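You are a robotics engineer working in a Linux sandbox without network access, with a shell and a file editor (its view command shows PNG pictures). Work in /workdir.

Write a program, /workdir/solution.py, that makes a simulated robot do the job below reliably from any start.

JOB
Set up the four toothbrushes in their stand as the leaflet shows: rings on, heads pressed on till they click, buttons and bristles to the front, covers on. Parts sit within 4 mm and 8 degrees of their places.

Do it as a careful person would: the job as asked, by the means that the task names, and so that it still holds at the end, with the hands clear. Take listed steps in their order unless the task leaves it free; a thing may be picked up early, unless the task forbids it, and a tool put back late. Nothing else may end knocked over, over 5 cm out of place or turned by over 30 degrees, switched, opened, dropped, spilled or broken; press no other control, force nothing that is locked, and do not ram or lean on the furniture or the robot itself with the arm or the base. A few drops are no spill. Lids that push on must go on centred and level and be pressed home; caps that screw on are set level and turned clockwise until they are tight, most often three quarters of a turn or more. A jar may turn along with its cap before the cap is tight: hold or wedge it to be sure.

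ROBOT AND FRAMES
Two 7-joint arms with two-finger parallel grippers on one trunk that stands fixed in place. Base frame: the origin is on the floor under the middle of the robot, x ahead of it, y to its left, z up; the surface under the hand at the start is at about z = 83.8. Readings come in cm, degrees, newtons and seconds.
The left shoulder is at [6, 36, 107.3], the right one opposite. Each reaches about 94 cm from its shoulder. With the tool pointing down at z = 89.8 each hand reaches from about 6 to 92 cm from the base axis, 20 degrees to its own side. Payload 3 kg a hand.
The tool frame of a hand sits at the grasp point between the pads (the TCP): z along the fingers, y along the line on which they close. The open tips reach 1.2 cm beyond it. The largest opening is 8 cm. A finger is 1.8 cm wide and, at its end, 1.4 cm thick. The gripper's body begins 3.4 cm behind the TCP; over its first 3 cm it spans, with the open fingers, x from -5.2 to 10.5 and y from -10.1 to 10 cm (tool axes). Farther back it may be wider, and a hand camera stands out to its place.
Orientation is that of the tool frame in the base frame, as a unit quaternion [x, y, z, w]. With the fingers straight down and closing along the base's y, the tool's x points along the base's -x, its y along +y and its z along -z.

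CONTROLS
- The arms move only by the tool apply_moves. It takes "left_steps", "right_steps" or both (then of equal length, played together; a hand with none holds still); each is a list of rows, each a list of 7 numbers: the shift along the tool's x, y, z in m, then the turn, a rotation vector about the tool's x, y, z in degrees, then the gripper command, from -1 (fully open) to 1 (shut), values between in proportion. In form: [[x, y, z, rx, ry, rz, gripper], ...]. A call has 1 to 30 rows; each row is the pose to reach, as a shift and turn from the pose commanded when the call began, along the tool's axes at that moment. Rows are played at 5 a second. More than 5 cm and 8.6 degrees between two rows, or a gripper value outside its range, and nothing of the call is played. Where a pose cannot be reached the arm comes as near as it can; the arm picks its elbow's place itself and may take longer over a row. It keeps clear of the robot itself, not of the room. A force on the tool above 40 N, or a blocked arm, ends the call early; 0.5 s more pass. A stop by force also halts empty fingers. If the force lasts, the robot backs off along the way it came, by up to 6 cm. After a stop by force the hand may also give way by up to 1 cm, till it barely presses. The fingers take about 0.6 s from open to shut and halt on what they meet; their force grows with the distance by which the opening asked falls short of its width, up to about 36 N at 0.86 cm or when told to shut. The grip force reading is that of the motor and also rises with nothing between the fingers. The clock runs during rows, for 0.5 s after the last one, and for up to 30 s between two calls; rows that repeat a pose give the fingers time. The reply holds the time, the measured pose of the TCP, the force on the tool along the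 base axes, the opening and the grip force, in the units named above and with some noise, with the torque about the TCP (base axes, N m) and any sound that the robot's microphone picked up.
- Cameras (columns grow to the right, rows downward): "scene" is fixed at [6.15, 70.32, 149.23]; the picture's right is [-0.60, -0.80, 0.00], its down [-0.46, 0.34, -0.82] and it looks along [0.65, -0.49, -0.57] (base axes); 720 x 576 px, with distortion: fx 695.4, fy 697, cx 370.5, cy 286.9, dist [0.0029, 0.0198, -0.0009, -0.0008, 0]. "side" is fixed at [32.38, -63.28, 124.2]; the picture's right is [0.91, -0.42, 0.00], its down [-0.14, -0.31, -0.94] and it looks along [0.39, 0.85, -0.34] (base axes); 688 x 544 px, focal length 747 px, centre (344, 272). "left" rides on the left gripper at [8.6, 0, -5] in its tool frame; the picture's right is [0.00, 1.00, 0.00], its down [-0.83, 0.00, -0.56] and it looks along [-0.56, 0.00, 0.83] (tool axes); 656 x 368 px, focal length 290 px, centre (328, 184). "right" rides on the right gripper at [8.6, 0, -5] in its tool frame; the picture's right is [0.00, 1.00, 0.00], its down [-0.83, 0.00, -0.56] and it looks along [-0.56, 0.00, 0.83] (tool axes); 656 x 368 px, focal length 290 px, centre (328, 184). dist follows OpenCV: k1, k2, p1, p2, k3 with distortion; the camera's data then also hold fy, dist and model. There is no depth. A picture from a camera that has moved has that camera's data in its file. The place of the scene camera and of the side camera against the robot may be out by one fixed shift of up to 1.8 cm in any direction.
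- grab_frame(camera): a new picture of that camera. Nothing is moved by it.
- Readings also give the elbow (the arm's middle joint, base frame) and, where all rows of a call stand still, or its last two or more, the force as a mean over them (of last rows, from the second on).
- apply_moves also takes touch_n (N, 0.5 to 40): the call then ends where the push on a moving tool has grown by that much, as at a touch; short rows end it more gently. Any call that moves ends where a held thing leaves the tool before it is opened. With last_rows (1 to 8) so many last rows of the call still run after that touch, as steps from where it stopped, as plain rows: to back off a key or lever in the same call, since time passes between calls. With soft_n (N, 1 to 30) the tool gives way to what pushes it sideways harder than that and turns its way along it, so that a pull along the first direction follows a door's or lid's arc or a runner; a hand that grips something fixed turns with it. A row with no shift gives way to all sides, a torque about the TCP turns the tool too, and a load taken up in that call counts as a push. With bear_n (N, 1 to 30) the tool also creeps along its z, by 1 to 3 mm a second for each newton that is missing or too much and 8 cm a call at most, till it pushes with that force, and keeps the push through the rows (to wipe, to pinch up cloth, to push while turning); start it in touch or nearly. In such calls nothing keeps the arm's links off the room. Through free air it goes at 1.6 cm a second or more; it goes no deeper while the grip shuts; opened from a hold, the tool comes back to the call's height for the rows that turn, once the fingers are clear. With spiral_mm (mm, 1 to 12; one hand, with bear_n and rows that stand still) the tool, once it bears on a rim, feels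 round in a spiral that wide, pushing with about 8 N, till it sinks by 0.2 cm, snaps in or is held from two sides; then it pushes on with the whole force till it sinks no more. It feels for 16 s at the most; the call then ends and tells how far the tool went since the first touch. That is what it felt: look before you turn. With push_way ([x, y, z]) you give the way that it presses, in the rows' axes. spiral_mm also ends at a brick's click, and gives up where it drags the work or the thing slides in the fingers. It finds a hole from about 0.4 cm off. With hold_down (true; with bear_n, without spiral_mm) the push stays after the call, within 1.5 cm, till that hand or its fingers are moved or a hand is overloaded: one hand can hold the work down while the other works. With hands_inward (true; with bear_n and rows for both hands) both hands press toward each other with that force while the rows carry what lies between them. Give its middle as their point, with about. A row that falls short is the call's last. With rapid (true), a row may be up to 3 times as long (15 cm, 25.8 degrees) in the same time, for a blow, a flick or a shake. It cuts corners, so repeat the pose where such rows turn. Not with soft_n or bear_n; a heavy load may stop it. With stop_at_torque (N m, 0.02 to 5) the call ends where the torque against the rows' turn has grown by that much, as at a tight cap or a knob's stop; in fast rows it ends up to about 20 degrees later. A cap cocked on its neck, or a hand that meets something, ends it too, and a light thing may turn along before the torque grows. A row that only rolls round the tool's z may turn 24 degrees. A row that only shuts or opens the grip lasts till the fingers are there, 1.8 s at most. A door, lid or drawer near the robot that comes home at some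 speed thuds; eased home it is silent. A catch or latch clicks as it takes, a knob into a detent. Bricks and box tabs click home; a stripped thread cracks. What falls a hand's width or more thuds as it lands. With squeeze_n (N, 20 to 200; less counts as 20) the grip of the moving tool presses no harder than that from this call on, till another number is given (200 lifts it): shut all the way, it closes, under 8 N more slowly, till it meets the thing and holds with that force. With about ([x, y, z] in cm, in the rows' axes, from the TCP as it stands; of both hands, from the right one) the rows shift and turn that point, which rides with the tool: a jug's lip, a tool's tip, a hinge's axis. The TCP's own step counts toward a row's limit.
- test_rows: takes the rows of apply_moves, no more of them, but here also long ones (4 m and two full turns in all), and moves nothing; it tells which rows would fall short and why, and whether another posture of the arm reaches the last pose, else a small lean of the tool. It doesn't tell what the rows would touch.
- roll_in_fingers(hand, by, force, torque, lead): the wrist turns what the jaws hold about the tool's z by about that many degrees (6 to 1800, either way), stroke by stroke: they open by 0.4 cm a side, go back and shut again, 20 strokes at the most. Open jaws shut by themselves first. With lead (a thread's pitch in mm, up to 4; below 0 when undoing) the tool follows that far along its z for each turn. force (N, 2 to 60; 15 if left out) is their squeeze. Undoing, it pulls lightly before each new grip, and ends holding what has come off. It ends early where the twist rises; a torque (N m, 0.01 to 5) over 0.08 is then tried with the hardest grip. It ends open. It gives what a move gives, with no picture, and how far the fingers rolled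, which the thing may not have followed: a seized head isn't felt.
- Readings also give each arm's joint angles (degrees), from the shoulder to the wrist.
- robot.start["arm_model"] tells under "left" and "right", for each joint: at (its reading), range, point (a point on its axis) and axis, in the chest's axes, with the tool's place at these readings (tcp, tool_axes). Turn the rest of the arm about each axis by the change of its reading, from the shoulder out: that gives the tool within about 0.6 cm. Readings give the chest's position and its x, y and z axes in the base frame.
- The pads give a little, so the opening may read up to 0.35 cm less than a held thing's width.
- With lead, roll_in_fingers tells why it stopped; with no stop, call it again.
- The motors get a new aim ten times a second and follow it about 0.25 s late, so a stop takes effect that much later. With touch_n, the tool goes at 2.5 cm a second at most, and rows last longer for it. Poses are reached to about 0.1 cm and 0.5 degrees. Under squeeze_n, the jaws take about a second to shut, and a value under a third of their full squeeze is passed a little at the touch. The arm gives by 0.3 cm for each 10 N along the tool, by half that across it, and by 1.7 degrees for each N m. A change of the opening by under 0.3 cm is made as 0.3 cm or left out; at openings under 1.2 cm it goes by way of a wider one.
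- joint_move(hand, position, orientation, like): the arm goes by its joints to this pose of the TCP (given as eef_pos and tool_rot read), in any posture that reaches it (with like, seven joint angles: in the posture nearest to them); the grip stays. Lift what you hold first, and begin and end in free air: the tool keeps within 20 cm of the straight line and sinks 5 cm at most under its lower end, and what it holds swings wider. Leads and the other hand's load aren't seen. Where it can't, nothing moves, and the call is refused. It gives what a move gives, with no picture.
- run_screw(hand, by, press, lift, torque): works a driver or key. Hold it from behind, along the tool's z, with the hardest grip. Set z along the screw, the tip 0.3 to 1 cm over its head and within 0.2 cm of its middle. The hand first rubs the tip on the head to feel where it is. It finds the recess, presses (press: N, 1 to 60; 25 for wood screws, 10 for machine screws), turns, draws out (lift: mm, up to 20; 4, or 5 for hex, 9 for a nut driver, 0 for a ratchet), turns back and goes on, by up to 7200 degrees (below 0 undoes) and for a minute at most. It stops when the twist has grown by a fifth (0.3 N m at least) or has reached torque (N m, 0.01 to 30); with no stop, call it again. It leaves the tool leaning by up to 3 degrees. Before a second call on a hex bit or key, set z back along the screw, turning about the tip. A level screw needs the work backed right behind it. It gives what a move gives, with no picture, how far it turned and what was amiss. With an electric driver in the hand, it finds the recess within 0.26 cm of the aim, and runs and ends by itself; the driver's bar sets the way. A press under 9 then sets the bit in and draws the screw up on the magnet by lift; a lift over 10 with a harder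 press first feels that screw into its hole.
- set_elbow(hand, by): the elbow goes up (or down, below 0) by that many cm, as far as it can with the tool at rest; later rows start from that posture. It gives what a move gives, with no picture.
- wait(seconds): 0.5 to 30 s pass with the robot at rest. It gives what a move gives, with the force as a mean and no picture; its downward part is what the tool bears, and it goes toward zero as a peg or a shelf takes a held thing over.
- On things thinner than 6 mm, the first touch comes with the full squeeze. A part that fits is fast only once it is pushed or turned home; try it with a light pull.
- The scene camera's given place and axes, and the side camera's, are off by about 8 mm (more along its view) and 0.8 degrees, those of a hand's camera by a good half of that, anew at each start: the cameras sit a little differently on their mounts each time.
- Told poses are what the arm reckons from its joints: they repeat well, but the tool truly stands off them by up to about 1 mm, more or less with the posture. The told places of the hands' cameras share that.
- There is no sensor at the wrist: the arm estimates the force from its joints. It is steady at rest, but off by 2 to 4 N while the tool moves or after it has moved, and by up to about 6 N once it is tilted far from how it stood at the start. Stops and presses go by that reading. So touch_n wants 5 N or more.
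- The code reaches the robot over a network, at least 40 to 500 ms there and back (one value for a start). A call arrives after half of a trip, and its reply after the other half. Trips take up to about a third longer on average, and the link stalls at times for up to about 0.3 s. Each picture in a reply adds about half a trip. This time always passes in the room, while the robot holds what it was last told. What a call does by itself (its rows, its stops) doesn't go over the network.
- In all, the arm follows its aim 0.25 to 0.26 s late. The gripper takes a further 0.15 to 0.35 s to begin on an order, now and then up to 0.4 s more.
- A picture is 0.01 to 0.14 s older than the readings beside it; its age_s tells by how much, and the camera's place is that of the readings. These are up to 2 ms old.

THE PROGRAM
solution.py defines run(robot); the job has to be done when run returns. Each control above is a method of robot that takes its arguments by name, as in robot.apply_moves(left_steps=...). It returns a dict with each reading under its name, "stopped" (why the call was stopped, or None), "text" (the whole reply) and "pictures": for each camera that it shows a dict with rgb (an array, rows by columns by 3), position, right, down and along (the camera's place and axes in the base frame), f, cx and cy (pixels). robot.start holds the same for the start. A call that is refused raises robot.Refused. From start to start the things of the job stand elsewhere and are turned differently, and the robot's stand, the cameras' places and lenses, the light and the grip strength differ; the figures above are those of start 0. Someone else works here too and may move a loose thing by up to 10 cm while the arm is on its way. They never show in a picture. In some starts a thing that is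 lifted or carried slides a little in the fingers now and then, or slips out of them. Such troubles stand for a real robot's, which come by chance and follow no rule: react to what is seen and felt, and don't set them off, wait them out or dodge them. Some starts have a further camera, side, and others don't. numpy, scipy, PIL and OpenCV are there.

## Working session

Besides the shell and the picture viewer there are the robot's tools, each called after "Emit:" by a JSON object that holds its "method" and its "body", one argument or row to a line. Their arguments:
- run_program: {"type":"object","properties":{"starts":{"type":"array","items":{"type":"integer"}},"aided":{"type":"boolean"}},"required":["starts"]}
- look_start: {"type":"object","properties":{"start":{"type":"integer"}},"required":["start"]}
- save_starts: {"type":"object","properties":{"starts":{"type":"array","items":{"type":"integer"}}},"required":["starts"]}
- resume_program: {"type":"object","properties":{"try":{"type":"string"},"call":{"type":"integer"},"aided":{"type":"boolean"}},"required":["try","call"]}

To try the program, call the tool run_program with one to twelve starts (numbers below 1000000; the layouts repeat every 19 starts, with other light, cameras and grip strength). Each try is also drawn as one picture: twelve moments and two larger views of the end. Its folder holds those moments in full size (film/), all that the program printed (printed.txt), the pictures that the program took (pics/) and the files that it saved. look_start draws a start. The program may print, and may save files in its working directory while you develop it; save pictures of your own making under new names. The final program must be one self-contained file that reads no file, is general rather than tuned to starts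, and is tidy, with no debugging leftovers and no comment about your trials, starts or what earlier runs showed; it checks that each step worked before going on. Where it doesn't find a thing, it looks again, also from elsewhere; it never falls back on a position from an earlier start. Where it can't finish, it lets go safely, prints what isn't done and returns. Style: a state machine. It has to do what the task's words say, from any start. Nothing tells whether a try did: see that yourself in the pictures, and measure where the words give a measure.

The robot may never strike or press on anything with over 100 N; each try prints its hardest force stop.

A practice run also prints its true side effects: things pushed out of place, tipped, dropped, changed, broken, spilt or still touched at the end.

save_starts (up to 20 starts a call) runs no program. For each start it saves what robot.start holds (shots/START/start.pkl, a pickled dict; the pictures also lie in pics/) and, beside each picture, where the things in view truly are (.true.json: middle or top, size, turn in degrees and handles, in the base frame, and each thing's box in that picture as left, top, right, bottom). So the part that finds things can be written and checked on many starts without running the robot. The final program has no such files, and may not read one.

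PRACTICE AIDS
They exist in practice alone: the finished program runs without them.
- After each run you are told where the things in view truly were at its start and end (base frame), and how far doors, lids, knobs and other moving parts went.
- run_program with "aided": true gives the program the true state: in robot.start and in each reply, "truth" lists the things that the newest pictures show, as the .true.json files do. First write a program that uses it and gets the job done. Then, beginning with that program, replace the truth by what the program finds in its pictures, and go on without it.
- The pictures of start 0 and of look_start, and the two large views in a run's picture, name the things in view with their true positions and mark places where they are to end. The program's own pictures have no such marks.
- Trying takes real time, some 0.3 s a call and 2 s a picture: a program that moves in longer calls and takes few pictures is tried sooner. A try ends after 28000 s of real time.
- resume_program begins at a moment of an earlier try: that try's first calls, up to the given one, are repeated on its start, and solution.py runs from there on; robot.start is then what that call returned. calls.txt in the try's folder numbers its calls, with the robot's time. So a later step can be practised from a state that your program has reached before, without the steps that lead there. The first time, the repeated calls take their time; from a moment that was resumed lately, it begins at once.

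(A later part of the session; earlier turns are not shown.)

```bash
cd /workdir && cat src/00_head.py src/10_shapes.py src/20_vision.py
```

```text
"""Sets up four electric toothbrushes in their stand: handles, rings, heads, covers.

Lengths are in cm and angles in degrees. Poses are 4 x 4 matrices. The frame of a part has
its origin in the middle of its foot, z up its axis and x towards its front.
"""
import collections
import functools
import itertools
import math

import cv2
import numpy as np
from scipy.optimize import least_squares, linear_sum_assignment
from scipy.spatial import ConvexHull
from scipy.spatial.transform import Rotation

UP = np.array([0.0, 0.0, 1.0])


# --------------------------------------------------------------------------- poses

def pose(position=(0, 0, 0), rotation=None):
    result = np.eye(4)
    result[:3, 3] = position
    if rotation is not None:
        result[:3, :3] = rotation
    return result


def turn(vector):
    return Rotation.from_rotvec(vector, degrees=True).as_matrix()


def turn_vector(rotation):
    return Rotation.from_matrix(rotation[:3, :3]).as_rotvec(degrees=True)


def upright(position, yaw=0.0):
    return pose(position, turn(UP * yaw))


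def inverse(frame):
    return pose(-frame[:3, :3].T @ frame[:3, 3], frame[:3, :3].T)


def apply(frame, points):
    return np.asarray(points, float) @ frame[:3, :3].T + frame[:3, 3]


def shifted(frame, by):
    return pose(frame[:3, 3] + by, frame[:3, :3])


def raised(frame, by):
    return shifted(frame, UP * by)


def norm(vector):
    return np.linalg.norm(vector, axis=-1)


def wrap(angle, period=360.0):
    return (angle + period / 2) % period - period / 2


def bearing(vector):
    return math.degrees(math.atan2(vector[1], vector[0]))


def heading(angle):
    return np.array([math.cos(math.radians(angle)), math.sin(math.radians(angle)), 0.0])


def yaw_of(frame):
    return bearing(frame[:3, 0])


def lean_of(frame):
    return math.degrees(math.acos(np.clip(frame[2, 2], -1.0, 1.0)))


def levelled(frame, height=0.0):
    """The upright pose that has the same yaw, and the same point at this height up its axis."""
    return upright(apply(frame, (0, 0, height)) - UP * height, yaw_of(frame))


def apart(first, second):
    """Distance and angle between two poses."""
    return norm(first[:3, 3] - second[:3, 3]), norm(turn_vector(inverse(first) @ second))


def tool_pose(position, azimuth, pitch=0.0):
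    """Fingers down, raised by `pitch` towards `azimuth`; the hand's camera is behind them."""
    along = heading(azimuth) * math.sin(math.radians(pitch)) - UP * math.cos(math.radians(pitch))
    closing = heading(azimuth + 90)
    return pose(position, np.column_stack([np.cross(closing, along), closing, along]))


def ramp(value, low, high):
    return np.clip((value - low) / (high - low), 0.0, 1.0)


# --------------------------------------------------------------------------- shapes

class Piece:
    """A convex body of one colour. A `skin` is only seen; it is no obstacle."""

    def __init__(self, colour, points, skin=False):
        hull = ConvexHull(points)
        self.colour = colour
        self.skin = skin
        self.points = hull.points[hull.vertices]
        self.planes = np.unique(hull.equations.round(6), axis=0)
        self.middle = (self.points.min(0) + self.points.max(0)) / 2
        self.half = self.points.max(0) - self.middle
        self.radius = norm(self.points - self.middle).max()
        self.faces = hull.points[hull.simplices]

    def distance(self, points):
        return (points @ self.planes[:, :3].T + self.planes[:, 3]).max(-1)

    def entry(self, eye, rays):
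        """How far unit rays from `eye` go till they meet the piece; infinite if they miss."""
        found = np.full(len(rays), np.inf)
        near = norm(np.cross(rays, self.middle - eye)) < self.radius
        if near.any():
            slope = rays[near] @ self.planes[:, :3].T
            slope[np.abs(slope) < 1e-9] = 1e-9
            crossing = -(self.planes[:, :3] @ eye + self.planes[:, 3]) / slope
            first = np.where(slope < 0, crossing, 0.0).max(1)
            last = np.where(slope > 0, crossing, np.inf).min(1)
            found[near] = np.where(first < last, first, np.inf)
        return found

    def surface(self, step):
        """Points all over the piece, about `step` apart."""
        points = [self.points]
        for corners in self.faces:
            count = int(norm(corners - np.roll(corners, 1, 0)).max() / step) + 1
            shares = [(i, j, count - i - j) for i in range(count + 1) for j in range(count + 1 - i)]
            points.append(np.array(shares) @ corners / count)
        points = np.vstack(points)
        return points[np.unique(np.round(points / (0.6 * step)), axis=0, return_index=True)[1]]


def circle(radius, z=0.0, count=32):
    angles = np.arange(count) * 2 * np.pi / count
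    return np.column_stack([radius * np.cos(angles), radius * np.sin(angles), np.full(count, z)])


def lathe(*profile):
    """Round about z, through (height, radius) pairs."""
    return np.vstack([circle(radius, z) for z, radius in profile])


def disc(radius, back, front, y, z):
    """Round about a line along x."""
    return lathe((back, radius), (front, radius))[:, [2, 0, 1]] + [0, y, z]


def box(xs, ys, zs):
    return np.array(list(itertools.product(xs, ys, zs)), float)


def rounded_square(half, corner, z):
    rim = circle(corner, z, 16) @ turn(UP * 11.25).T
    return rim + np.sign(rim) * [half - corner, half - corner, 0]


class Shape:
    """Pieces; the first is the one by whose colour the thing is found."""

    def __init__(self, pieces, step=0.4):
        self.pieces = pieces
        self.solids = [piece for piece in pieces if not piece.skin]
        self.corners = np.vstack([piece.points for piece in self.solids])
        self.middle = (self.corners.min(0) + self.corners.max(0)) / 2
        self.core = pieces[0].middle
        self.step = step

    def cloud(self):
        return np.vstack([piece.surface(self.step) for piece in self.solids])

    def samples(self):
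        """For each colour, some points of the surface that show it, and their normals."""
        groups = {}
        for piece in self.pieces:
            points = piece.surface(piece.radius / 12)
            normals = piece.planes[(points @ piece.planes[:, :3].T + piece.planes[:, 3]).argmax(1), :3]
            bare = np.all([other.distance(points + 0.02 * normals) > 0 for other in self.pieces], axis=0)
            groups.setdefault(piece.colour, []).append(np.hstack([points, normals])[bare])
        groups = {colour: np.vstack(rows) for colour, rows in groups.items() if colour != "steel"}
        return {colour: np.random.default_rng(0).permutation(rows)[:120].reshape(-1, 2, 3).swapaxes(0, 1)
                for colour, rows in groups.items()}

    def distance(self, points):
        """Least distance of the points from the shape; below 0 where one is inside."""
        least = np.inf
        for piece in self.solids:
            near = points[(np.abs(points - piece.middle) < piece.half + 2.5).all(1)]
            if len(near):
                least = min(least, piece.distance(near).min())
        return least


TRAY_HEIGHT = 0.8
STAND_HEIGHT = 3.6
HOLE_PLACES = (-7.5, -2.5, 2.5, 7.5)
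HOLE_FLOOR = 0.9
SHOULDER = 12.0
COLLAR = 12.8
SHAFT_TIP = 14.9
RING_HEIGHT = 0.72
BRISTLE_HEIGHT = 6.5
COVER_HEIGHT = 2.5
COVER_SEAT = (0.33, 0.0, 5.0)
HANDLE_COLOURS = ("teal", "black", "pink", "purple")
RING_COLOURS = ("yellow", "red", "green", "orange")


def handle_shape(colour):
    return Shape([
        Piece(colour, lathe((0, 1.25), (0.3, 1.31), (10.0, 1.33), (SHOULDER, 1.24))),
        Piece("white", lathe((SHOULDER, 0.75), (COLLAR, 0.75))),
        Piece("steel", lathe((COLLAR, 0.23), (14.55, 0.23), (SHAFT_TIP, 0.14))),
        Piece("button", disc(0.49, 1.1, 1.38, 0, 8.7), skin=True),
        Piece("button", box((1.1, 1.38), (-0.2, 0.2), (5.0, 6.5)), skin=True)])


def ring_shape(colour):
    return Shape([
        Piece(colour, lathe((0, 1.25), (RING_HEIGHT, 1.25))),
        Piece("opening", lathe((RING_HEIGHT - 0.01, 0.82), (RING_HEIGHT + 0.01, 0.82)), skin=True)])


def head_shape(colour):
    return Shape([
        Piece(colour, disc(0.69, 0.27, 1.04, 0, BRISTLE_HEIGHT)),
        Piece("white", lathe((0, 0.89), (2.2, 0.76), (3.3, 0.42))),
        Piece("white", lathe((3.3, 0.42), (4.4, 0.37))),
        Piece("white", lathe((4.4, 0.37), (5.9, 0.3))),
        Piece("white", disc(0.69, -0.3, 0.27, 0, BRISTLE_HEIGHT))], step=0.3)


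def cover_shape(colour):
    return Shape([Piece(colour, np.vstack([
        rounded_square(1.11, 0.42, 0), rounded_square(1.14, 0.44, 0.2),
        rounded_square(1.14, 0.44, COVER_HEIGHT - 0.18), rounded_square(1.09, 0.38, COVER_HEIGHT - 0.05),
        rounded_square(0.96, 0.22, COVER_HEIGHT)]))])


def stand_shape(colour):
    pieces = [Piece(colour, box((-3.5, 3.5), (-10.4, 10.4), (0, STAND_HEIGHT)))]
    for y in HOLE_PLACES:
        mouth = lathe((STAND_HEIGHT, 1.43), (STAND_HEIGHT + 0.01, 1.43)) + [0, y, 0]
        pieces.append(Piece("hole", mouth, skin=True))
    return Shape(pieces, step=0.8)


@functools.cache
def shape_of(kind, colour):
    makers = {"handle": handle_shape, "ring": ring_shape, "head": head_shape, "cover": cover_shape,
              "stand": stand_shape}
    return makers[kind](colour)


@functools.cache
def post_shape(radius, height):
    return Shape([Piece("wood", lathe((0, radius), (height, radius))[::2])], step=0.5)


FINGER_TIP = 1.2
HAND_BODY = [
    Piece("hand", np.vstack([box((-2.2, 2.2), (-9.7, 9.7), (-3.4,)),
                             box((-2.7, 2.7), (-10.2, 10.2), (-4.2,)),
                             box((-3.2, 3.2), (-10.3, 10.3), (-10.0,))])),
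    Piece("hand", box((-5.2, -2.5), (-3.5, 3.5), (-9.0, -4.4))),
    Piece("hand", np.vstack([box((7.2, 11.2), (-1.7, 1.7), (-8.2, -6.0)),
                             box((8.6, 10.0), (-1.7, 1.7), (-4.3,))])),
    Piece("hand", np.vstack([box((3.0,), (-1, 1), (-10.0, -8.0)), box((8.0,), (-1, 1), (-8.0, -6.0))])),
    Piece("hand", lathe((-26.0, 6.5), (-10.0, 6.5))[::2])]
HAND_CORNERS = np.vstack([piece.points for piece in HAND_BODY])
CAMERA_PLACE = np.array([8.6, 0.0, -5.0])
CAMERA_AXIS = np.array([-0.56, 0.0, 0.83])


@functools.cache
def gripper_shape(gap, margin=0.0):
    """The hand at this opening, in the tool frame, with fingers stouter by `margin`."""
    half, wide = gap / 2, 0.9 + margin
    pad = box((-wide, wide), (half - margin, half + 1.4 + margin), (-0.65 - margin, FINGER_TIP + margin))
    shank = np.vstack([box((-wide, wide), (half + 0.7 - margin, half + 1.5 + margin), (-0.65,)),
                       box((-wide - 0.15, wide + 0.15), (half + 1.6 - margin, half + 2.7 + margin), (-2.3,))])
    root = box((-wide - 0.15, wide + 0.15), (half + 1.1, half + 2.7 + margin), (-3.5, -2.3))
    fingers = [Piece("hand", part * [1, side, 1]) for side in (-1, 1) for part in (pad, shank, root)]
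    return Shape(fingers + HAND_BODY)

# --------------------------------------------------------------------------- pictures

# colour: middle hue, hue tolerance, least saturation
HUES = {
    "teal": (174, 24, 0.30), "purple": (277, 24, 0.35), "pink": (334, 16, 0.22),
    "red": (0, 15, 0.48), "orange": (25, 12, 0.52), "yellow": (56, 10, 0.42),
    "green": (122, 28, 0.32), "blue": (213, 20, 0.25), "bristle": (213, 20, 0.45),
    "tray": (40, 9, 0.18),
}


def likeness(colour, rgb):
    """0 to 1: how well balanced pixels (the counter is grey at 0.5) match a colour."""
    hsv = cv2.cvtColor(np.ascontiguousarray(rgb, np.float32).reshape(-1, 1, 3), cv2.COLOR_RGB2HSV)
    hue, saturation, value = np.moveaxis(hsv.reshape(rgb.shape), -1, 0)
    if colour in HUES:
        middle, tolerance, least = HUES[colour]
        if colour == "yellow":
            tolerance = tolerance + 10 * ramp(saturation, 0.62, 0.78)
        return (ramp(np.abs(wrap(hue - middle)) / tolerance, 1.0, 0.6)
                * ramp(saturation, 0.8 * least, 1.15 * least) * ramp(value, 0.05, 0.12))
    if colour == "black":
        return ramp(value, 0.26, 0.16)
    if colour == "button":
        return ramp(saturation, 0.34, 0.22) * ramp(value, 0.2, 0.32)
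    if colour == "white":
        return ramp(saturation, 0.42, 0.25) * ramp(value, 0.12, 0.25)
    if colour == "steel":
        return ramp(saturation, 0.5, 0.3)
    return np.ones_like(value)


def blueness(rgb):
    return (rgb[..., 2] - rgb[..., 0]) / (rgb[..., 2] + rgb[..., 0] + 0.05)


class Camera:
    """What is known of a hand's camera: its error on the mount and its colour cast."""

    def __init__(self):
        self.error = np.zeros(6)
        self.gain = np.full(3, 1 / 290.0)


class View:
    """One picture of a hand's camera, with the tool's pose and opening at that moment.

    `load` is the shape and pose of a held part that is in the way.
    """

    def __init__(self, picture, camera, tool, gap, load=None):
        axes = np.column_stack([picture["right"], picture["down"], picture["along"]])
        self.told = pose(picture["position"], Rotation.from_matrix(axes).as_matrix())
        self.picture = picture
        self.raw = picture["rgb"]
        self.focal = picture["f"]
        self.centre = np.array([picture["cx"], picture["cy"]]) - 0.5
        self.size = np.array(self.raw.shape[1::-1])
        self.camera = camera
        self.tool = tool
        self.gap = round(gap, 1)
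        self.load = load
        self.refresh()

    def refresh(self):
        self.place()
        self.rgb = (self.raw * self.camera.gain).astype(np.float32)
        self._maps = {}

    def place(self):
        self.frame = self.told @ pose(self.camera.error[:3], turn(self.camera.error[3:]))
        self.eye = self.frame[:3, 3]

    def project(self, points):
        """Pixels and depths of points."""
        local = (np.asarray(points, float) - self.eye) @ self.frame[:3, :3]
        depth = local[..., 2]
        return local[..., :2] / np.maximum(depth, 0.01)[..., None] * self.focal + self.centre, depth

    def rays(self, pixels):
        local = np.concatenate([(pixels - self.centre) / self.focal, np.ones(pixels.shape[:-1] + (1,))], -1)
        return local @ self.frame[:3, :3].T / norm(local)[..., None]

    def on_level(self, pixels, z):
        rays = self.rays(pixels)
        return self.eye + rays * ((z - self.eye[2]) / rays[..., 2])[..., None]

    def within(self, pixels, margin=2):
        return ((pixels >= margin) & (pixels < self.size - 1 - margin)).all(-1)

    def free(self):
        """Mask of the pixels that the fingers and their load leave free."""
        if "free" not in self._maps:
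            mask = np.ones(self.raw.shape[:2], np.uint8)
            bodies = [apply(self.tool, piece.points) for piece in gripper_shape(self.gap, 0.2).pieces[:6]]
            if self.load:
                bodies += [apply(self.load[1], piece.points * [1.25, 1.25, 1]) for piece in self.load[0].solids]
            for points in bodies:
                cv2.fillConvexPoly(mask, cv2.convexHull(self.project(points)[0].astype(np.int32)), 0)
            self._maps["free"] = mask
        return self._maps["free"]

    def colour_map(self, colour):
        if colour not in self._maps:
            self._maps[colour] = likeness(colour, self.rgb)
        return self._maps[colour]

    def look_up(self, image, points):
        """Values of `image` where the points show, and whether they are in sight."""
        pixels, depth = self.project(points)
        seen = self.within(pixels) & (depth > 2)
        column, row = np.moveaxis(np.where(seen[..., None], pixels + 0.5, 0).astype(int), -1, 0)
        return image[row, column], seen & (self.free()[row, column] > 0)

    def top_view(self, image, grid, z):
        """`image` redrawn on a level grid at height z, and where that is in sight."""
        points = np.dstack([grid, np.full(grid.shape[:2], z)])
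        pixels, depth = self.project(points)
        pixels = pixels.astype(np.float32)
        seen = cv2.remap(self.free(), pixels, None, cv2.INTER_NEAREST) > 0
        seen &= self.within(pixels) & (depth > 2) & (norm(points - self.eye) < 48)
        return cv2.remap(image, pixels, None, cv2.INTER_LINEAR), seen


STATED_COUNTER_HEIGHT = 83.8
WORK_AREA = ((50.0, 98.0), (-55.0, 85.0))


@functools.cache
def level_grid(step, area=WORK_AREA):
    return np.dstack(np.meshgrid(np.arange(*area[0], step), np.arange(*area[1], step), indexing="ij"))


# --------------------------------------------------------------------------- calibration

def triangulate(views):
    """Points of the room that show alike in two of the views."""
    sift, matcher, found = cv2.SIFT_create(2500), cv2.BFMatcher(), []
    features = [sift.detectAndCompute(cv2.cvtColor(view.raw, cv2.COLOR_RGB2GRAY), view.free()) for view in views]
    for (a, (keys_a, looks_a)), (b, (keys_b, looks_b)) in itertools.combinations(zip(views, features), 2):
        if min(len(keys_a), len(keys_b)) < 10 or not 4 < norm(a.eye - b.eye) < 32:
            continue
        pairs = [best for best, second in matcher.knnMatch(looks_a, looks_b, k=2)
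                 if best.distance < 0.75 * second.distance]
        if not pairs:
            continue
        rays_a = a.rays(np.array([keys_a[pair.queryIdx].pt for pair in pairs]))
        rays_b = b.rays(np.array([keys_b[pair.trainIdx].pt for pair in pairs]))
        across = np.cross(rays_a, rays_b)
        sine = np.maximum(norm(across), 1e-6)
        along = (np.cross(b.eye - a.eye, rays_b) * across).sum(1) / sine ** 2
        miss = np.abs(across @ (b.eye - a.eye)) / sine
        good = (sine > 0.12) & (along > 8) & (along < 60) & (miss < 1.0)
        found.append(a.eye + rays_a[good] * along[good, None])
    return np.vstack(found + [np.zeros((0, 3))])


def counter_matches(views, height, reach):
    """Patches of the counter seen in two views: rows of view, view, pixel, pixel."""
    step, half = 0.08, 14
    grid = level_grid(step)
    textures, sights = [], []
    for view in views:
        texture, seen = view.top_view(view.raw.mean(2, dtype=np.float32), grid, height)
        textures.append(cv2.GaussianBlur(texture, (0, 0), 1) - cv2.GaussianBlur(texture, (0, 0), 5))
        sights.append(cv2.erode(seen.astype(np.uint8), np.ones((2 * half + 1,) * 2)))
    rows, wide = [], half + reach
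    for i, j in itertools.combinations(range(len(views)), 2):
        for a, b in np.argwhere((sights[i] & sights[j])[wide:-wide:20, wide:-wide:20]) * 20 + wide:
            patch = textures[i][a - half:a + half + 1, b - half:b + half + 1]
            if np.median(np.abs(patch)) < 1.5:
                continue
            fits = cv2.matchTemplate(textures[j][a - wide:a + wide + 1, b - wide:b + wide + 1], patch,
                                     cv2.TM_CCOEFF_NORMED)
            r, c = np.unravel_index(fits.argmax(), fits.shape)
            if fits[r, c] < 0.72 or min(r, c) == 0 or max(r, c) == 2 * reach:
                continue
            before, after = fits[[r - 1, r], [c, c - 1]], fits[[r + 1, r], [c, c + 1]]
            bend = before + after - 2 * fits[r, c]
            if bend.max() < -0.03:
                moved = grid[a, b] + step * (np.array([r, c]) - reach + 0.5 * (before - after) / bend)
                rows.append([i, j, *views[i].project([*grid[a, b], height])[0],
                             *views[j].project([*moved, height])[0]])
    return np.array(rows).reshape(-1, 6)


def calibrate(views):
    """Finds the camera's error and colour cast from the counter's grain.

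    Returns points on the counter, or None if the views have too little of it in common.
    """
    camera = views[0].camera
    heights = triangulate(views)[:, 2]
    heights = heights[np.abs(heights - views[0].eye[2] + 30) < 20]
    if len(heights) < 20:
        return None
    crowd = np.abs(heights[:, None] - heights) < 1.0
    state = np.append(camera.error, np.median(heights[crowd[crowd.sum(1).argmax()]]))

    def landings(state):
        camera.error = state[:6]
        first, second = np.zeros((2, len(rows), 3))
        for index, view in enumerate(views):
            view.place()
            first[rows[:, 0] == index] = view.on_level(rows[rows[:, 0] == index, 2:4], state[6])
            second[rows[:, 1] == index] = view.on_level(rows[rows[:, 1] == index, 4:6], state[6])
        return first, second

    def misfit(free, fixed):
        first, second = landings(np.append(free, fixed))
        return np.concatenate([(first - second)[:, :2].ravel(), 0.02 * free[:6]])

    for reach, scale in ((24, 0.1), (8, 0.04), (3, 0.03)):
        rows = counter_matches(views, state[6], reach)
        if len(rows) < 60:
            return None
        state = least_squares(misfit, state, loss="cauchy", f_scale=scale, args=([],)).x
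        landings(state)
    if abs(state[6] - STATED_COUNTER_HEIGHT) < 0.4:
        state[6] = STATED_COUNTER_HEIGHT
        state[:6] = least_squares(misfit, state[:6], loss="cauchy", f_scale=0.03, args=(state[6:],)).x
    first, second = landings(state)
    good = norm(first - second) < 0.08
    if good.sum() < 60:
        return None
    colours = []
    for index, view in enumerate(views):
        column, row = rows[good & (rows[:, 0] == index), 2:4].astype(int).T
        colours.append(cv2.blur(view.raw, (7, 7))[row, column].astype(float))
    colours = np.vstack(colours)
    cast = np.median(colours / colours.mean(1, keepdims=True), axis=0)
    camera.gain = 0.5 / (cast * np.median(colours.mean(1)))
    for view in views:
        view.refresh()
    return first[good]


# --------------------------------------------------------------------------- fitting shapes to pictures

def first_hits(view, pixels, bodies):
    """For each pixel the body and the piece that it shows (-1 for none), and the distance."""
    rays = view.rays(pixels)
    body_hit, piece_hit = np.full((2, len(rays)), -1)
    distance = np.full(len(rays), np.inf)
    for number, (shape, frame) in enumerate(bodies):
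        eye, local = apply(inverse(frame), view.eye), rays @ frame[:3, :3]
        for index, piece in enumerate(shape.pieces):
            entry = piece.entry(eye, local) if piece.distance(eye) > 0 else distance
            nearer = entry < distance
            body_hit[nearer], piece_hit[nearer], distance[nearer] = number, index, entry[nearer]
    return body_hit, piece_hit, distance


def outline(view, shape, frame, others, spacing=2.5):
    """The shape's visible edges: points in its frame, pixels, outward normals, colour on each side."""
    found = []
    for index, piece in enumerate(shape.pieces):
        pixels, depth = view.project(apply(frame, piece.points))
        if depth.min() < 2:
            continue
        corners = cv2.convexHull(pixels.astype(np.float32), returnPoints=False)[:, 0]
        sides = pixels[np.roll(corners, -1)] - pixels[corners]
        lengths = np.maximum(norm(sides), 1e-6)
        ends = np.cumsum(lengths)
        marks = np.arange(spacing / 2, ends[-1], max(spacing, ends[-1] / 200))
        side = np.searchsorted(ends, marks)
        share = (1 - (ends[side] - marks) / lengths[side])[:, None]
        points = piece.points[corners[side]] * (1 - share) + piece.points[np.roll(corners, -1)[side]] * share
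        normals = sides[side][:, ::-1] * [1, -1] / lengths[side, None]
        normals *= np.sign(((pixels[corners[side]] - pixels.mean(0)) * normals).sum(1))[:, None]
        found.append(np.column_stack([points, normals, np.full(len(side), index)]))
    found = np.vstack(found + [np.zeros((0, 6))])
    pixels, _ = view.project(apply(frame, found[:, :3]))
    inside = view.within(pixels, 4)
    found, pixels = found[inside], pixels[inside]
    points, normals, owner = found[:, :3], found[:, 3:5], found[:, 5].astype(int)
    bodies = [(shape, frame), (gripper_shape(view.gap, 0.12), view.tool), *others]
    body, piece, distance = first_hits(view, np.vstack([pixels - 1.2 * normals, pixels + 1.5 * normals]), bodies)
    colours = np.array([piece.colour for piece in shape.pieces] + [""])
    shown = np.where(body == 0, colours[np.where(body == 0, piece, -1)], "")
    count = len(points)
    hidden = (body[count:] > 0) & (distance[count:] < norm(apply(frame, points) - view.eye) - 0.3)
    keep = (shown[:count] == colours[owner]) & (shown[count:] != colours[owner]) & ~hidden
    return points[keep], pixels[keep], normals[keep], colours[owner][keep], shown[count:][keep]


def edge_candidates(view, pixels, normals, inner, outer, reach):
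    """The three likeliest edges along each normal: offsets in pixels, and weights."""
    steps = np.arange(-reach - 3, reach + 4)
    tangents = normals[:, ::-1] * [-1, 1]
    line = pixels[:, None] + steps[None, :, None] * normals[:, None]
    profile = np.mean([cv2.remap(view.rgb, (line + k * tangents[:, None]).astype(np.float32), None,
                                 cv2.INTER_LINEAR, borderMode=cv2.BORDER_REPLICATE) for k in (-1, 0, 1)], axis=0)
    change = profile[:, 2:] - profile[:, :-2]
    light = change.mean(2)
    slope = np.sqrt(light ** 2 + ((change - light[..., None]) ** 2).sum(2))
    left, middle, right = slope[:, 1:-3], slope[:, 2:-2], slope[:, 3:-1]
    within, beyond = profile[:, 1:-5], profile[:, 5:-1]
    weight = np.where((middle >= left) & (middle > right), middle / (middle + 0.08), 0.0)
    for colour, around in set(zip(inner, outer)):
        mine = (inner == colour) & (outer == around)
        if colour == "hole":
            gate = ramp(beyond[mine].mean(2) - within[mine].mean(2), 0.0, 0.08)
        elif colour == "opening":
            gate = likeness(around, beyond[mine]) * ramp(beyond[mine].max(2) - within[mine].max(2), -0.05, 0.1)
        elif colour == "blue":
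            gate = (ramp(blueness(within[mine]) - blueness(beyond[mine]), 0.02, 0.12)
                    * ramp(blueness(within[mine]), -0.12, 0.0) * ramp(blueness(beyond[mine]), 0.22, 0.1))
        else:
            gate = likeness(colour, within[mine])
            if colour in HUES or colour == "black":
                gate = gate * (1 - 0.9 * likeness(colour, beyond[mine]))
            elif around in HUES:
                gate = gate * likeness(around, beyond[mine])
        weight[mine] *= gate
    offset = steps[3:-3] + 0.5 * (left - right) / np.minimum(left + right - 2 * middle, -1e-6)
    best = np.argsort(-weight, axis=1)[:, :3]
    weight = np.take_along_axis(weight, best, 1)
    return np.where(weight > 0, np.take_along_axis(offset, best, 1), 0.0), weight


class Fit:
    """A fitted pose. `support` is the share of its edges that the pictures bear out."""

    def __init__(self, frame, borne_out, colours):
        self.frame = frame
        self.borne_out = borne_out
        self.colours = colours
        self.count = len(borne_out)
        self.support = self.support_of(*set(colours) - {"opening"})
        self.score = 0.0

    def support_of(self, *colours):
        mine = np.isin(self.colours, colours)
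        return float(self.borne_out[mine].mean()) if mine.sum() >= 8 else 0.0


class Doubt:
    """How far off a pose may be: shifts along and turns about the axes of the frame `about`."""

    def __init__(self, about, shifts, turns):
        self.about = about
        self.sizes = np.array([*shifts, *turns], float)


def fit(shape, guess, views, doubt, others=(), reach=0.35):
    """Moves a shape from `guess` onto its edges in the views.

    `others` are (shape, pose) pairs that may hide it. `reach` is how far edges are sought at first.
    """
    firmness = np.diag(1 / np.append(doubt.sizes, 0.3) ** 2)
    state = np.zeros(7)

    def frame_at(state):
        return doubt.about @ pose(state[:3], turn(state[3:6])) @ inverse(doubt.about) @ guess

    for share in (1.0, 0.5, 0.25, 0.0):
        frame, lines = frame_at(state), []
        for view in views:
            hiding = [*others, view.load] if view.load else others
            points, pixels, normals, inner, outer = outline(view, shape, frame, hiding)
            if not len(points):
                continue
            spots = apply(frame, points)
            depth = view.project(spots)[1]
            width = int(np.clip(share * reach * view.focal / np.median(depth), 2, 30))
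            across = np.column_stack([normals, -((pixels - view.centre) * normals).sum(1) / view.focal])
            by_shift = across @ view.frame[:3, :3].T @ doubt.about[:3, :3] * (view.focal / depth)[:, None]
            by_turn = np.radians(np.cross(apply(inverse(doubt.about), spots) - state[:3], by_shift))
            lines.append((np.column_stack([by_shift, by_turn, np.ones(len(points))]), inner,
                          np.full(len(points), width), *edge_candidates(view, pixels, normals, inner, outer, width)))
        if not lines:
            return Fit(guess, np.zeros(0), np.zeros(0, str))
        slopes, colours, widths, offsets, weights = (np.concatenate(column) for column in zip(*lines))
        origin = np.append(state[:6], 0.0)
        for narrowing in (0.8, 0.55, 0.4, 0.3, 0.3):
            blur = np.maximum(narrowing * widths, 0.6)[:, None]
            miss = offsets - (slopes @ (state - origin))[:, None]
            pull = weights * np.exp(-0.5 * (miss / blur) ** 2)
            total = pull.sum(1)
            trust = total / (total + 0.15)
            target = (pull * offsets).sum(1) / np.maximum(total, 1e-9) + slopes @ origin
            information = slopes.T @ (slopes * trust[:, None]) + firmness
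            state = np.linalg.solve(information, slopes.T @ (trust * target))
    borne_out = ((np.abs(miss) < 1.0) & (weights > 0.15)).any(1)
    return Fit(frame_at(state), borne_out, colours)
```

```bash
cd /workdir && cat src/25_finding.py src/30_arm.py
```

```text
# --------------------------------------------------------------------------- finding things

def agreement(shape, frames, views):
    """0 to 1 for each of the poses: how well the views show the shape's colours there."""
    turns, places = frames[:, :3, :3].swapaxes(1, 2), frames[:, None, :3, 3]
    scores, weights = [], []
    for colour, (points, normals) in shape.samples.items():
        points, normals = points @ turns + places, normals @ turns
        matched, looked = np.full(len(frames), 1.0), np.full(len(frames), 3.0)
        for view in views:
            image = 1 - view.colour_map(shape.pieces[0].colour) if colour == "opening" else view.colour_map(colour)
            values, seen = view.look_up(image, points)
            sight = view.eye - points
            facing = seen * np.clip(3 * (normals * sight).sum(-1) / norm(sight), 0, 1)
            matched += (facing * values).sum(1)
            looked += facing.sum(1)
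        scores.append(matched / looked)
        weights.append(1.0 if colour in HUES or colour == "black" else 0.3)
    return np.average(scores, axis=0, weights=weights)


def search(shape, guess, views, doubt):
    """The pose within the doubt round `guess` whose colours agree best, and that agreement."""
    chance = np.random.default_rng(0)
    states = np.zeros((1, 6))
    for share in (1.0, 0.5, 0.25, 0.12):
        states = np.vstack([states, chance.choice(states, 110) + share * doubt.sizes * chance.normal(size=(110, 6))])
        moves = np.tile(np.eye(4), (len(states), 1, 1))
        moves[:, :3, :3], moves[:, :3, 3] = turn(states[:, 3:]), states[:, :3]
        frames = doubt.about @ moves @ inverse(doubt.about) @ guess
        scores = agreement(shape, frames, views)
        best = np.argsort(0.002 * norm(states / doubt.sizes) ** 2 - scores)[:8]
        states = states[best]
    return frames[best[0]], scores[best[0]]


def views_of(point, views, most=4):
    """The nearest views that have the point in sight."""
    showing = [view for view in views if view.within(view.project(point)[0], 12) and view.project(point)[1] > 4]
    return sorted(showing, key=lambda view: norm(view.eye - point))[:most]


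def resting(shape, shift, yaw, lift=0.03, lean=0.3):
    """Gives the doubt about a pose of a thing that stands or lies on something."""
    return lambda frame: Doubt(pose(apply(frame, shape.core)), (shift, shift, lift), (lean, lean, yaw))


def locate(shape, guesses, views, others, doubt_at):
    """The best fit of a shape near one of the guesses; its `score` also weighs the colours.

    `doubt_at` gives the doubt about a guess.
    """
    views = views_of(apply(guesses[0], shape.core), views)
    rough = sorted((search(shape, guess, views, doubt_at(guess)) for guess in guesses), key=lambda found: -found[1])
    best = Fit(guesses[0], np.zeros(0), np.zeros(0, str))
    for frame, agreed in rough[:8]:
        if agreed > max(0.4, rough[0][1] - 0.07):
            doubt = doubt_at(frame)
            doubt.sizes = np.minimum(doubt.sizes, (0.3, 0.3, 0.3, 10, 10, 10))
            found = fit(shape, frame, views, doubt, others)
            found.score = found.borne_out.sum() / max(found.count, 30) * agreement(shape, found.frame[None], views)[0]
            best = max(best, found, key=lambda found: found.score)
    return best


GRID_STEP = 0.25


def level_mean(views, images, z):
    """The mean over the views of what their images show at each cell of the level grid."""
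    tops = [view.top_view(image, level_grid(GRID_STEP), z) for view, image in zip(views, images)]
    return sum(top * seen for top, seen in tops) / (sum(seen.astype(np.float32) for _, seen in tops) + 0.3)


def peaks(votes, count, least, spacing):
    """Places of the level grid with the most votes."""
    grid, votes, found = level_grid(GRID_STEP), votes.copy(), []
    while len(found) < count and votes.max() > least:
        found.append(grid[np.unravel_index(votes.argmax(), votes.shape)])
        votes[norm(grid - found[-1]) < spacing] = 0
    return found


def blurred(image, width):
    return cv2.GaussianBlur(image, (0, 0), width / GRID_STEP)


def colour_votes(views, colour, heights, width):
    images = [view.colour_map(colour) for view in views]
    votes = np.prod([blurred(level_mean(views, images, z), width) for z in heights], axis=0) ** (1 / len(heights))
    return votes - blurred(votes, 3.0)


def read_labels(frame, views):
    """For the stand at this pose: how much each label shows each handle's and each ring's colour."""
    patch = box((3.5,), (-1.6, -1.3, 1.3, 1.6), (1.2, 1.8, 2.4))
    dot = box((3.5,), (-0.3, 0, 0.3), (1.5, 1.8, 2.1))
    shown = np.zeros((2, 4, 4))
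    for view in views:
        if apply(inverse(frame), view.eye)[0] > 7:
            for row, (points, colours) in enumerate(((patch, HANDLE_COLOURS), (dot, RING_COLOURS))):
                for (slot, y), (index, colour) in itertools.product(enumerate(HOLE_PLACES), enumerate(colours)):
                    values, seen = view.look_up(view.colour_map(colour), apply(frame, points + [0, y, 0]))
                    shown[row, slot, index] = max(shown[row, slot, index], (values * seen).mean())
    return shown


def label_match(shown):
    return np.mean([table[linear_sum_assignment(-table)] for table in shown])


def find_stand(views, counter, guesses, others):
    """The stand's pose, by its row of holes or else from the guesses; None if it doesn't show."""
    light = level_mean(views, [np.minimum(view.rgb.mean(2), 0.8) for view in views], counter + STAND_HEIGHT)
    around = [np.roll(blurred(light, 0.2), np.round(heading(angle)[:2] * 2.1 / GRID_STEP).astype(int), (0, 1))
              for angle in range(0, 360, 30)]
    holes = np.clip(np.sort(around, axis=0)[2] - blurred(light, 0.6), 0, 0.2)
    yaws = np.arange(0, 180, 2)
    rows = np.array([sum(np.roll(holes, np.round(heading(yaw + 90)[:2] * y / GRID_STEP).astype(int), (0, 1))
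                         for y in HOLE_PLACES) for yaw in yaws])
    for place in peaks(rows.max(0), 3, 0.1, 3.0):
        cell = np.round((place - level_grid(GRID_STEP)[0, 0]) / GRID_STEP).astype(int)
        guesses = [*guesses, upright([*place, counter], yaws[rows[:, cell[0], cell[1]].argmax()])]
    shape, best, best_score = shape_of("stand", "white"), None, 0.0
    for guess in guesses:
        near = views_of(guess[:3, 3], views)
        found = fit(shape, guess, near, resting(shape, 0.5, 4)(guess), others(guess), reach=0.6)
        for frame in (found.frame, found.frame @ upright((0, 0, 0), 180)):
            labels = label_match(read_labels(frame, views))
            if found.support > 0.45 and labels > 0.3 and found.support + labels > best_score:
                best, best_score = frame, found.support + labels
    return best


def find_backdrop(points, counter, behind):
    """The leaflet's plane, as a normal towards the robot and an offset; it lies beyond x = `behind`."""
    points = points[(points[:, 2] > counter + 1.5) & (points[:, 0] > behind)]
    chance, best = np.random.default_rng(0), []
    for _ in range(600 if len(points) > 20 else 0):
        a, b, c = points[chance.choice(len(points), 3, replace=False)]
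        normal = np.cross(b - a, c - a)
        normal = -np.sign(normal[0]) * normal / max(norm(normal), 1e-6)
        near = points[np.abs((points - a) @ normal) < 0.5]
        if normal[0] < -0.6 and 0 < normal[2] < 0.75 and len(near) > len(best):
            best = near
    if len(best) < 20:
        normal = np.array([-0.9, 0.0, 0.436])
        return normal, -normal @ [behind + 5, 0, counter]
    normal = np.linalg.svd(best - best.mean(0), full_matrices=False)[2][2]
    normal *= -np.sign(normal[0])
    return normal, -normal @ best.mean(0)


def level_at(place, views, counter):
    """The height of what a thing at this place stands on: a tray, if its colour shows round it."""
    around = circle(2.3, counter + TRAY_HEIGHT) + [place[0], place[1], 0]
    shown = [view.look_up(view.colour_map("tray"), around) for view in views_of(around.mean(0), views)]
    share = sum(values[seen].sum() for values, seen in shown) / (sum(seen.sum() for _, seen in shown) + 1)
    return counter + TRAY_HEIGHT * (share > 0.45)


# kind: heights at which its colour shows when it stands, its width, yaws to try, least score
LOOKS = {
    "handle": ((3.5, 6, 8.5, 11), 0.7, range(0, 360, 45), 0.25),
    "ring": ((0.2,), 0.9, (0,), 0.3),
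    "cover": ((1.0,), 0.7, (0, 30, 60), 0.25),
    "head": ((6.2,), 0.4, range(0, 360, 45), 0.25),
}


def find_standing(kind, colour, count, views, counter, others):
    """Poses of up to `count` parts of one kind that stand on the counter or a tray."""
    heights, width, yaws, least = LOOKS[kind]
    shape, tray, fits = shape_of(kind, colour), counter + TRAY_HEIGHT, []
    for place in peaks(colour_votes(views, colour, tray + np.array(heights), width), count + 5, 0.06, 2.0):
        foot = [*place, level_at(place, views, counter)]
        guesses = [upright(foot, yaw) @ pose(-shape.core * [1, 1, 0]) for yaw in yaws]
        fits.append(locate(shape, guesses, views, others, resting(shape, 0.4, 15)))
        if len(distinct(fits, count, 1.6 * least, shape, others)) == count:
            break
    return distinct(fits, count, least, shape, others)


def distinct(fits, count, least, shape, others):
    """Poses of the best fits that lie neither in each other nor in other things."""
    frames = []
    for found in sorted(fits, key=lambda found: -found.score):
        middle = apply(found.frame, shape.middle)[None]
        bodies = [*others, *((shape, frame) for frame in frames)]
        if found.score > least and all(body.distance(apply(inverse(frame), middle)) > 0.3 for body, frame in bodies):
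            frames.append(found.frame)
    return frames[:count]


# --------------------------------------------------------------------------- arms

class Setback(Exception):
    """A step didn't go as planned."""


UPPER_ARM, FOREARM, WRIST_OFFSET, HAND_LENGTH = 32.66, 39.28, 8.8, 21.04
LONGEST_STRETCH = 71.5
MIDDLE_ROLL, ROLL_PLAY = -45.0, 152.0


class Posture:
    """How an arm stands, elbow up, with its tool at a pose."""

    def __init__(self, shoulder, tool):
        along = tool[:3, 2]
        self.flange = tool[:3, 3] - HAND_LENGTH * along
        forearm = self.flange - shoulder
        for _ in range(3):
            outward = forearm - (forearm @ along) * along
            outward /= norm(outward)
            self.wrist = self.flange - WRIST_OFFSET * outward
            self.stretch = norm(self.wrist - shoulder)
            line = (self.wrist - shoulder) / self.stretch
            above = UP - line[2] * line
            run = min(UPPER_ARM, (UPPER_ARM ** 2 - FOREARM ** 2 + self.stretch ** 2) / (2 * self.stretch))
            self.elbow = shoulder + run * line + math.sqrt(UPPER_ARM ** 2 - run ** 2) * above / norm(above)
            forearm = (self.wrist - self.elbow) / norm(self.wrist - self.elbow)
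        self.across = np.cross(outward, along)
        roll = np.sign(shoulder[1]) * math.degrees(math.atan2(-outward @ tool[:3, 1], -outward @ tool[:3, 0]))
        self.roll = wrap(roll - MIDDLE_ROLL) + MIDDLE_ROLL
        self.possible = (30 < self.stretch < LONGEST_STRETCH and abs(self.roll - MIDDLE_ROLL) < ROLL_PLAY
                         and -0.85 < forearm @ along < 0.9)

    def distance(self, points):
        """Least distance of the points from the forearm and the wrist."""
        least = np.inf
        for start, end in ((self.elbow, self.wrist + 7 * self.across), (self.elbow, self.wrist - 7 * self.across),
                           (self.wrist, self.flange)):
            share = np.clip((points - start) @ (end - start) / norm(end - start) ** 2, 0, 1)
            least = min(least, norm(points - start - share[:, None] * (end - start)).min(initial=np.inf) - 6.0)
        return least


def between(first, second, share):
    swing = turn_vector(second @ inverse(first))
    return pose(first[:3, 3] + share * (second[:3, 3] - first[:3, 3]), turn(share * swing) @ first[:3, :3])


class Arm:
    """One arm, with its latest readings and its camera."""

    def __init__(self, robot, side, readings):
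        self.robot = robot
        self.side = side
        self.readings = readings
        self.sign = 1 if side == "left" else -1
        self.shoulder = np.array(readings["chest position"]) + [6.0, 36.0 * self.sign, 0.0]
        self.camera = Camera()
        self.calibrated = False
        self.grip = 1 - self.gap / 4
        self.load = None
        self.in_hand = None

    @property
    def tool(self):
        rotation = Rotation.from_quat(self.readings[self.side + "_tool_rot"])
        return pose(self.readings[self.side + "_eef_pos"], rotation.as_matrix())

    @property
    def gap(self):
        return min(8.0, max(0.0, self.readings[self.side + "_finger_gap"]))

    @property
    def span(self):
        """The opening that the fingers have or are about to take."""
        return self.gap if self.load else 4 * (1 - self.grip)

    @property
    def force(self):
        return np.array(self.readings[self.side + "_ft_force"])

    def rows(self, poses):
        steps = [inverse(self.tool) @ each for each in poses]
        return {self.side + "_steps": [[*map(float, step[:3, 3] / 100), *map(float, turn_vector(step)), self.grip]
                                       for step in steps]}

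    def play(self, poses, **options):
        """Plays one row for each pose. Returns why the call stopped early, if it did."""
        reply = self.robot.apply_moves(**self.rows(poses), **options)
        self.readings.update(reply, heard=reply.get("heard", ""))
        if self.load and self.gap < 0.3:
            lost, self.load = self.load, None
            raise Setback(f"the {lost} slipped out of the fingers")
        return reply["stopped"]

    def follow(self, path, step=3.5):
        """Goes through the poses of a path, easing off at each of them."""
        poses = []
        for start, end in zip([self.tool, *path], path):
            distance, angle = apart(start, end)
            count = math.ceil(1.5 * max(distance / step, angle / 7.5, 0.1))
            poses += [between(start, end, (3 - 2 * i / count) * (i / count) ** 2) for i in range(1, count + 1)]
        poses.append(poses[-1])
        for first in range(0, len(poses), 29):
            part = poses[first:first + 29]
            stopped = self.play([between(self.tool, part[0], 0.5), *part] if first else part)
            if stopped or apart(self.tool, part[-1])[0] > 2:
                raise Setback(f"the {self.side} arm didn't get through: {stopped}")
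        if any(np.greater(apart(self.tool, path[-1]), (0.12, 0.8))):
            self.play([path[-1]] * 2)

    def feel_towards(self, goal, force, step=0.35):
        """Goes slowly to a pose. Returns whether it met something on the way."""
        count = int(np.clip(apart(self.tool, goal)[0] / step, 2, 28))
        poses = [between(self.tool, goal, min(1, i / count)) for i in range(1, count + 2)]
        return bool(self.play(poses, touch_n=force))

    def bear_down(self, force, rows, **options):
        down = [float(share) for share in -self.tool[2, :3]]
        self.play([self.tool] * rows, bear_n=force, push_way=down, **options)

    def aim_opening(self, gap):
        """Sets the opening that the fingers take during the next move."""
        self.grip = 1 - gap / 4

    def open_to(self, gap):
        self.aim_opening(gap)
        self.load = None
        self.play([self.tool] * 3)

    def shut(self):
        self.grip = 1.0
        self.play([self.tool] * 3)

    def held_body(self):
        return (self.load.shape, self.tool @ self.in_hand) if self.load else None

    def look(self):
        picture = self.robot.grab_frame(camera=self.side)["pictures"][self.side]
        return View(picture, self.camera, self.tool, self.gap, self.held_body())
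```

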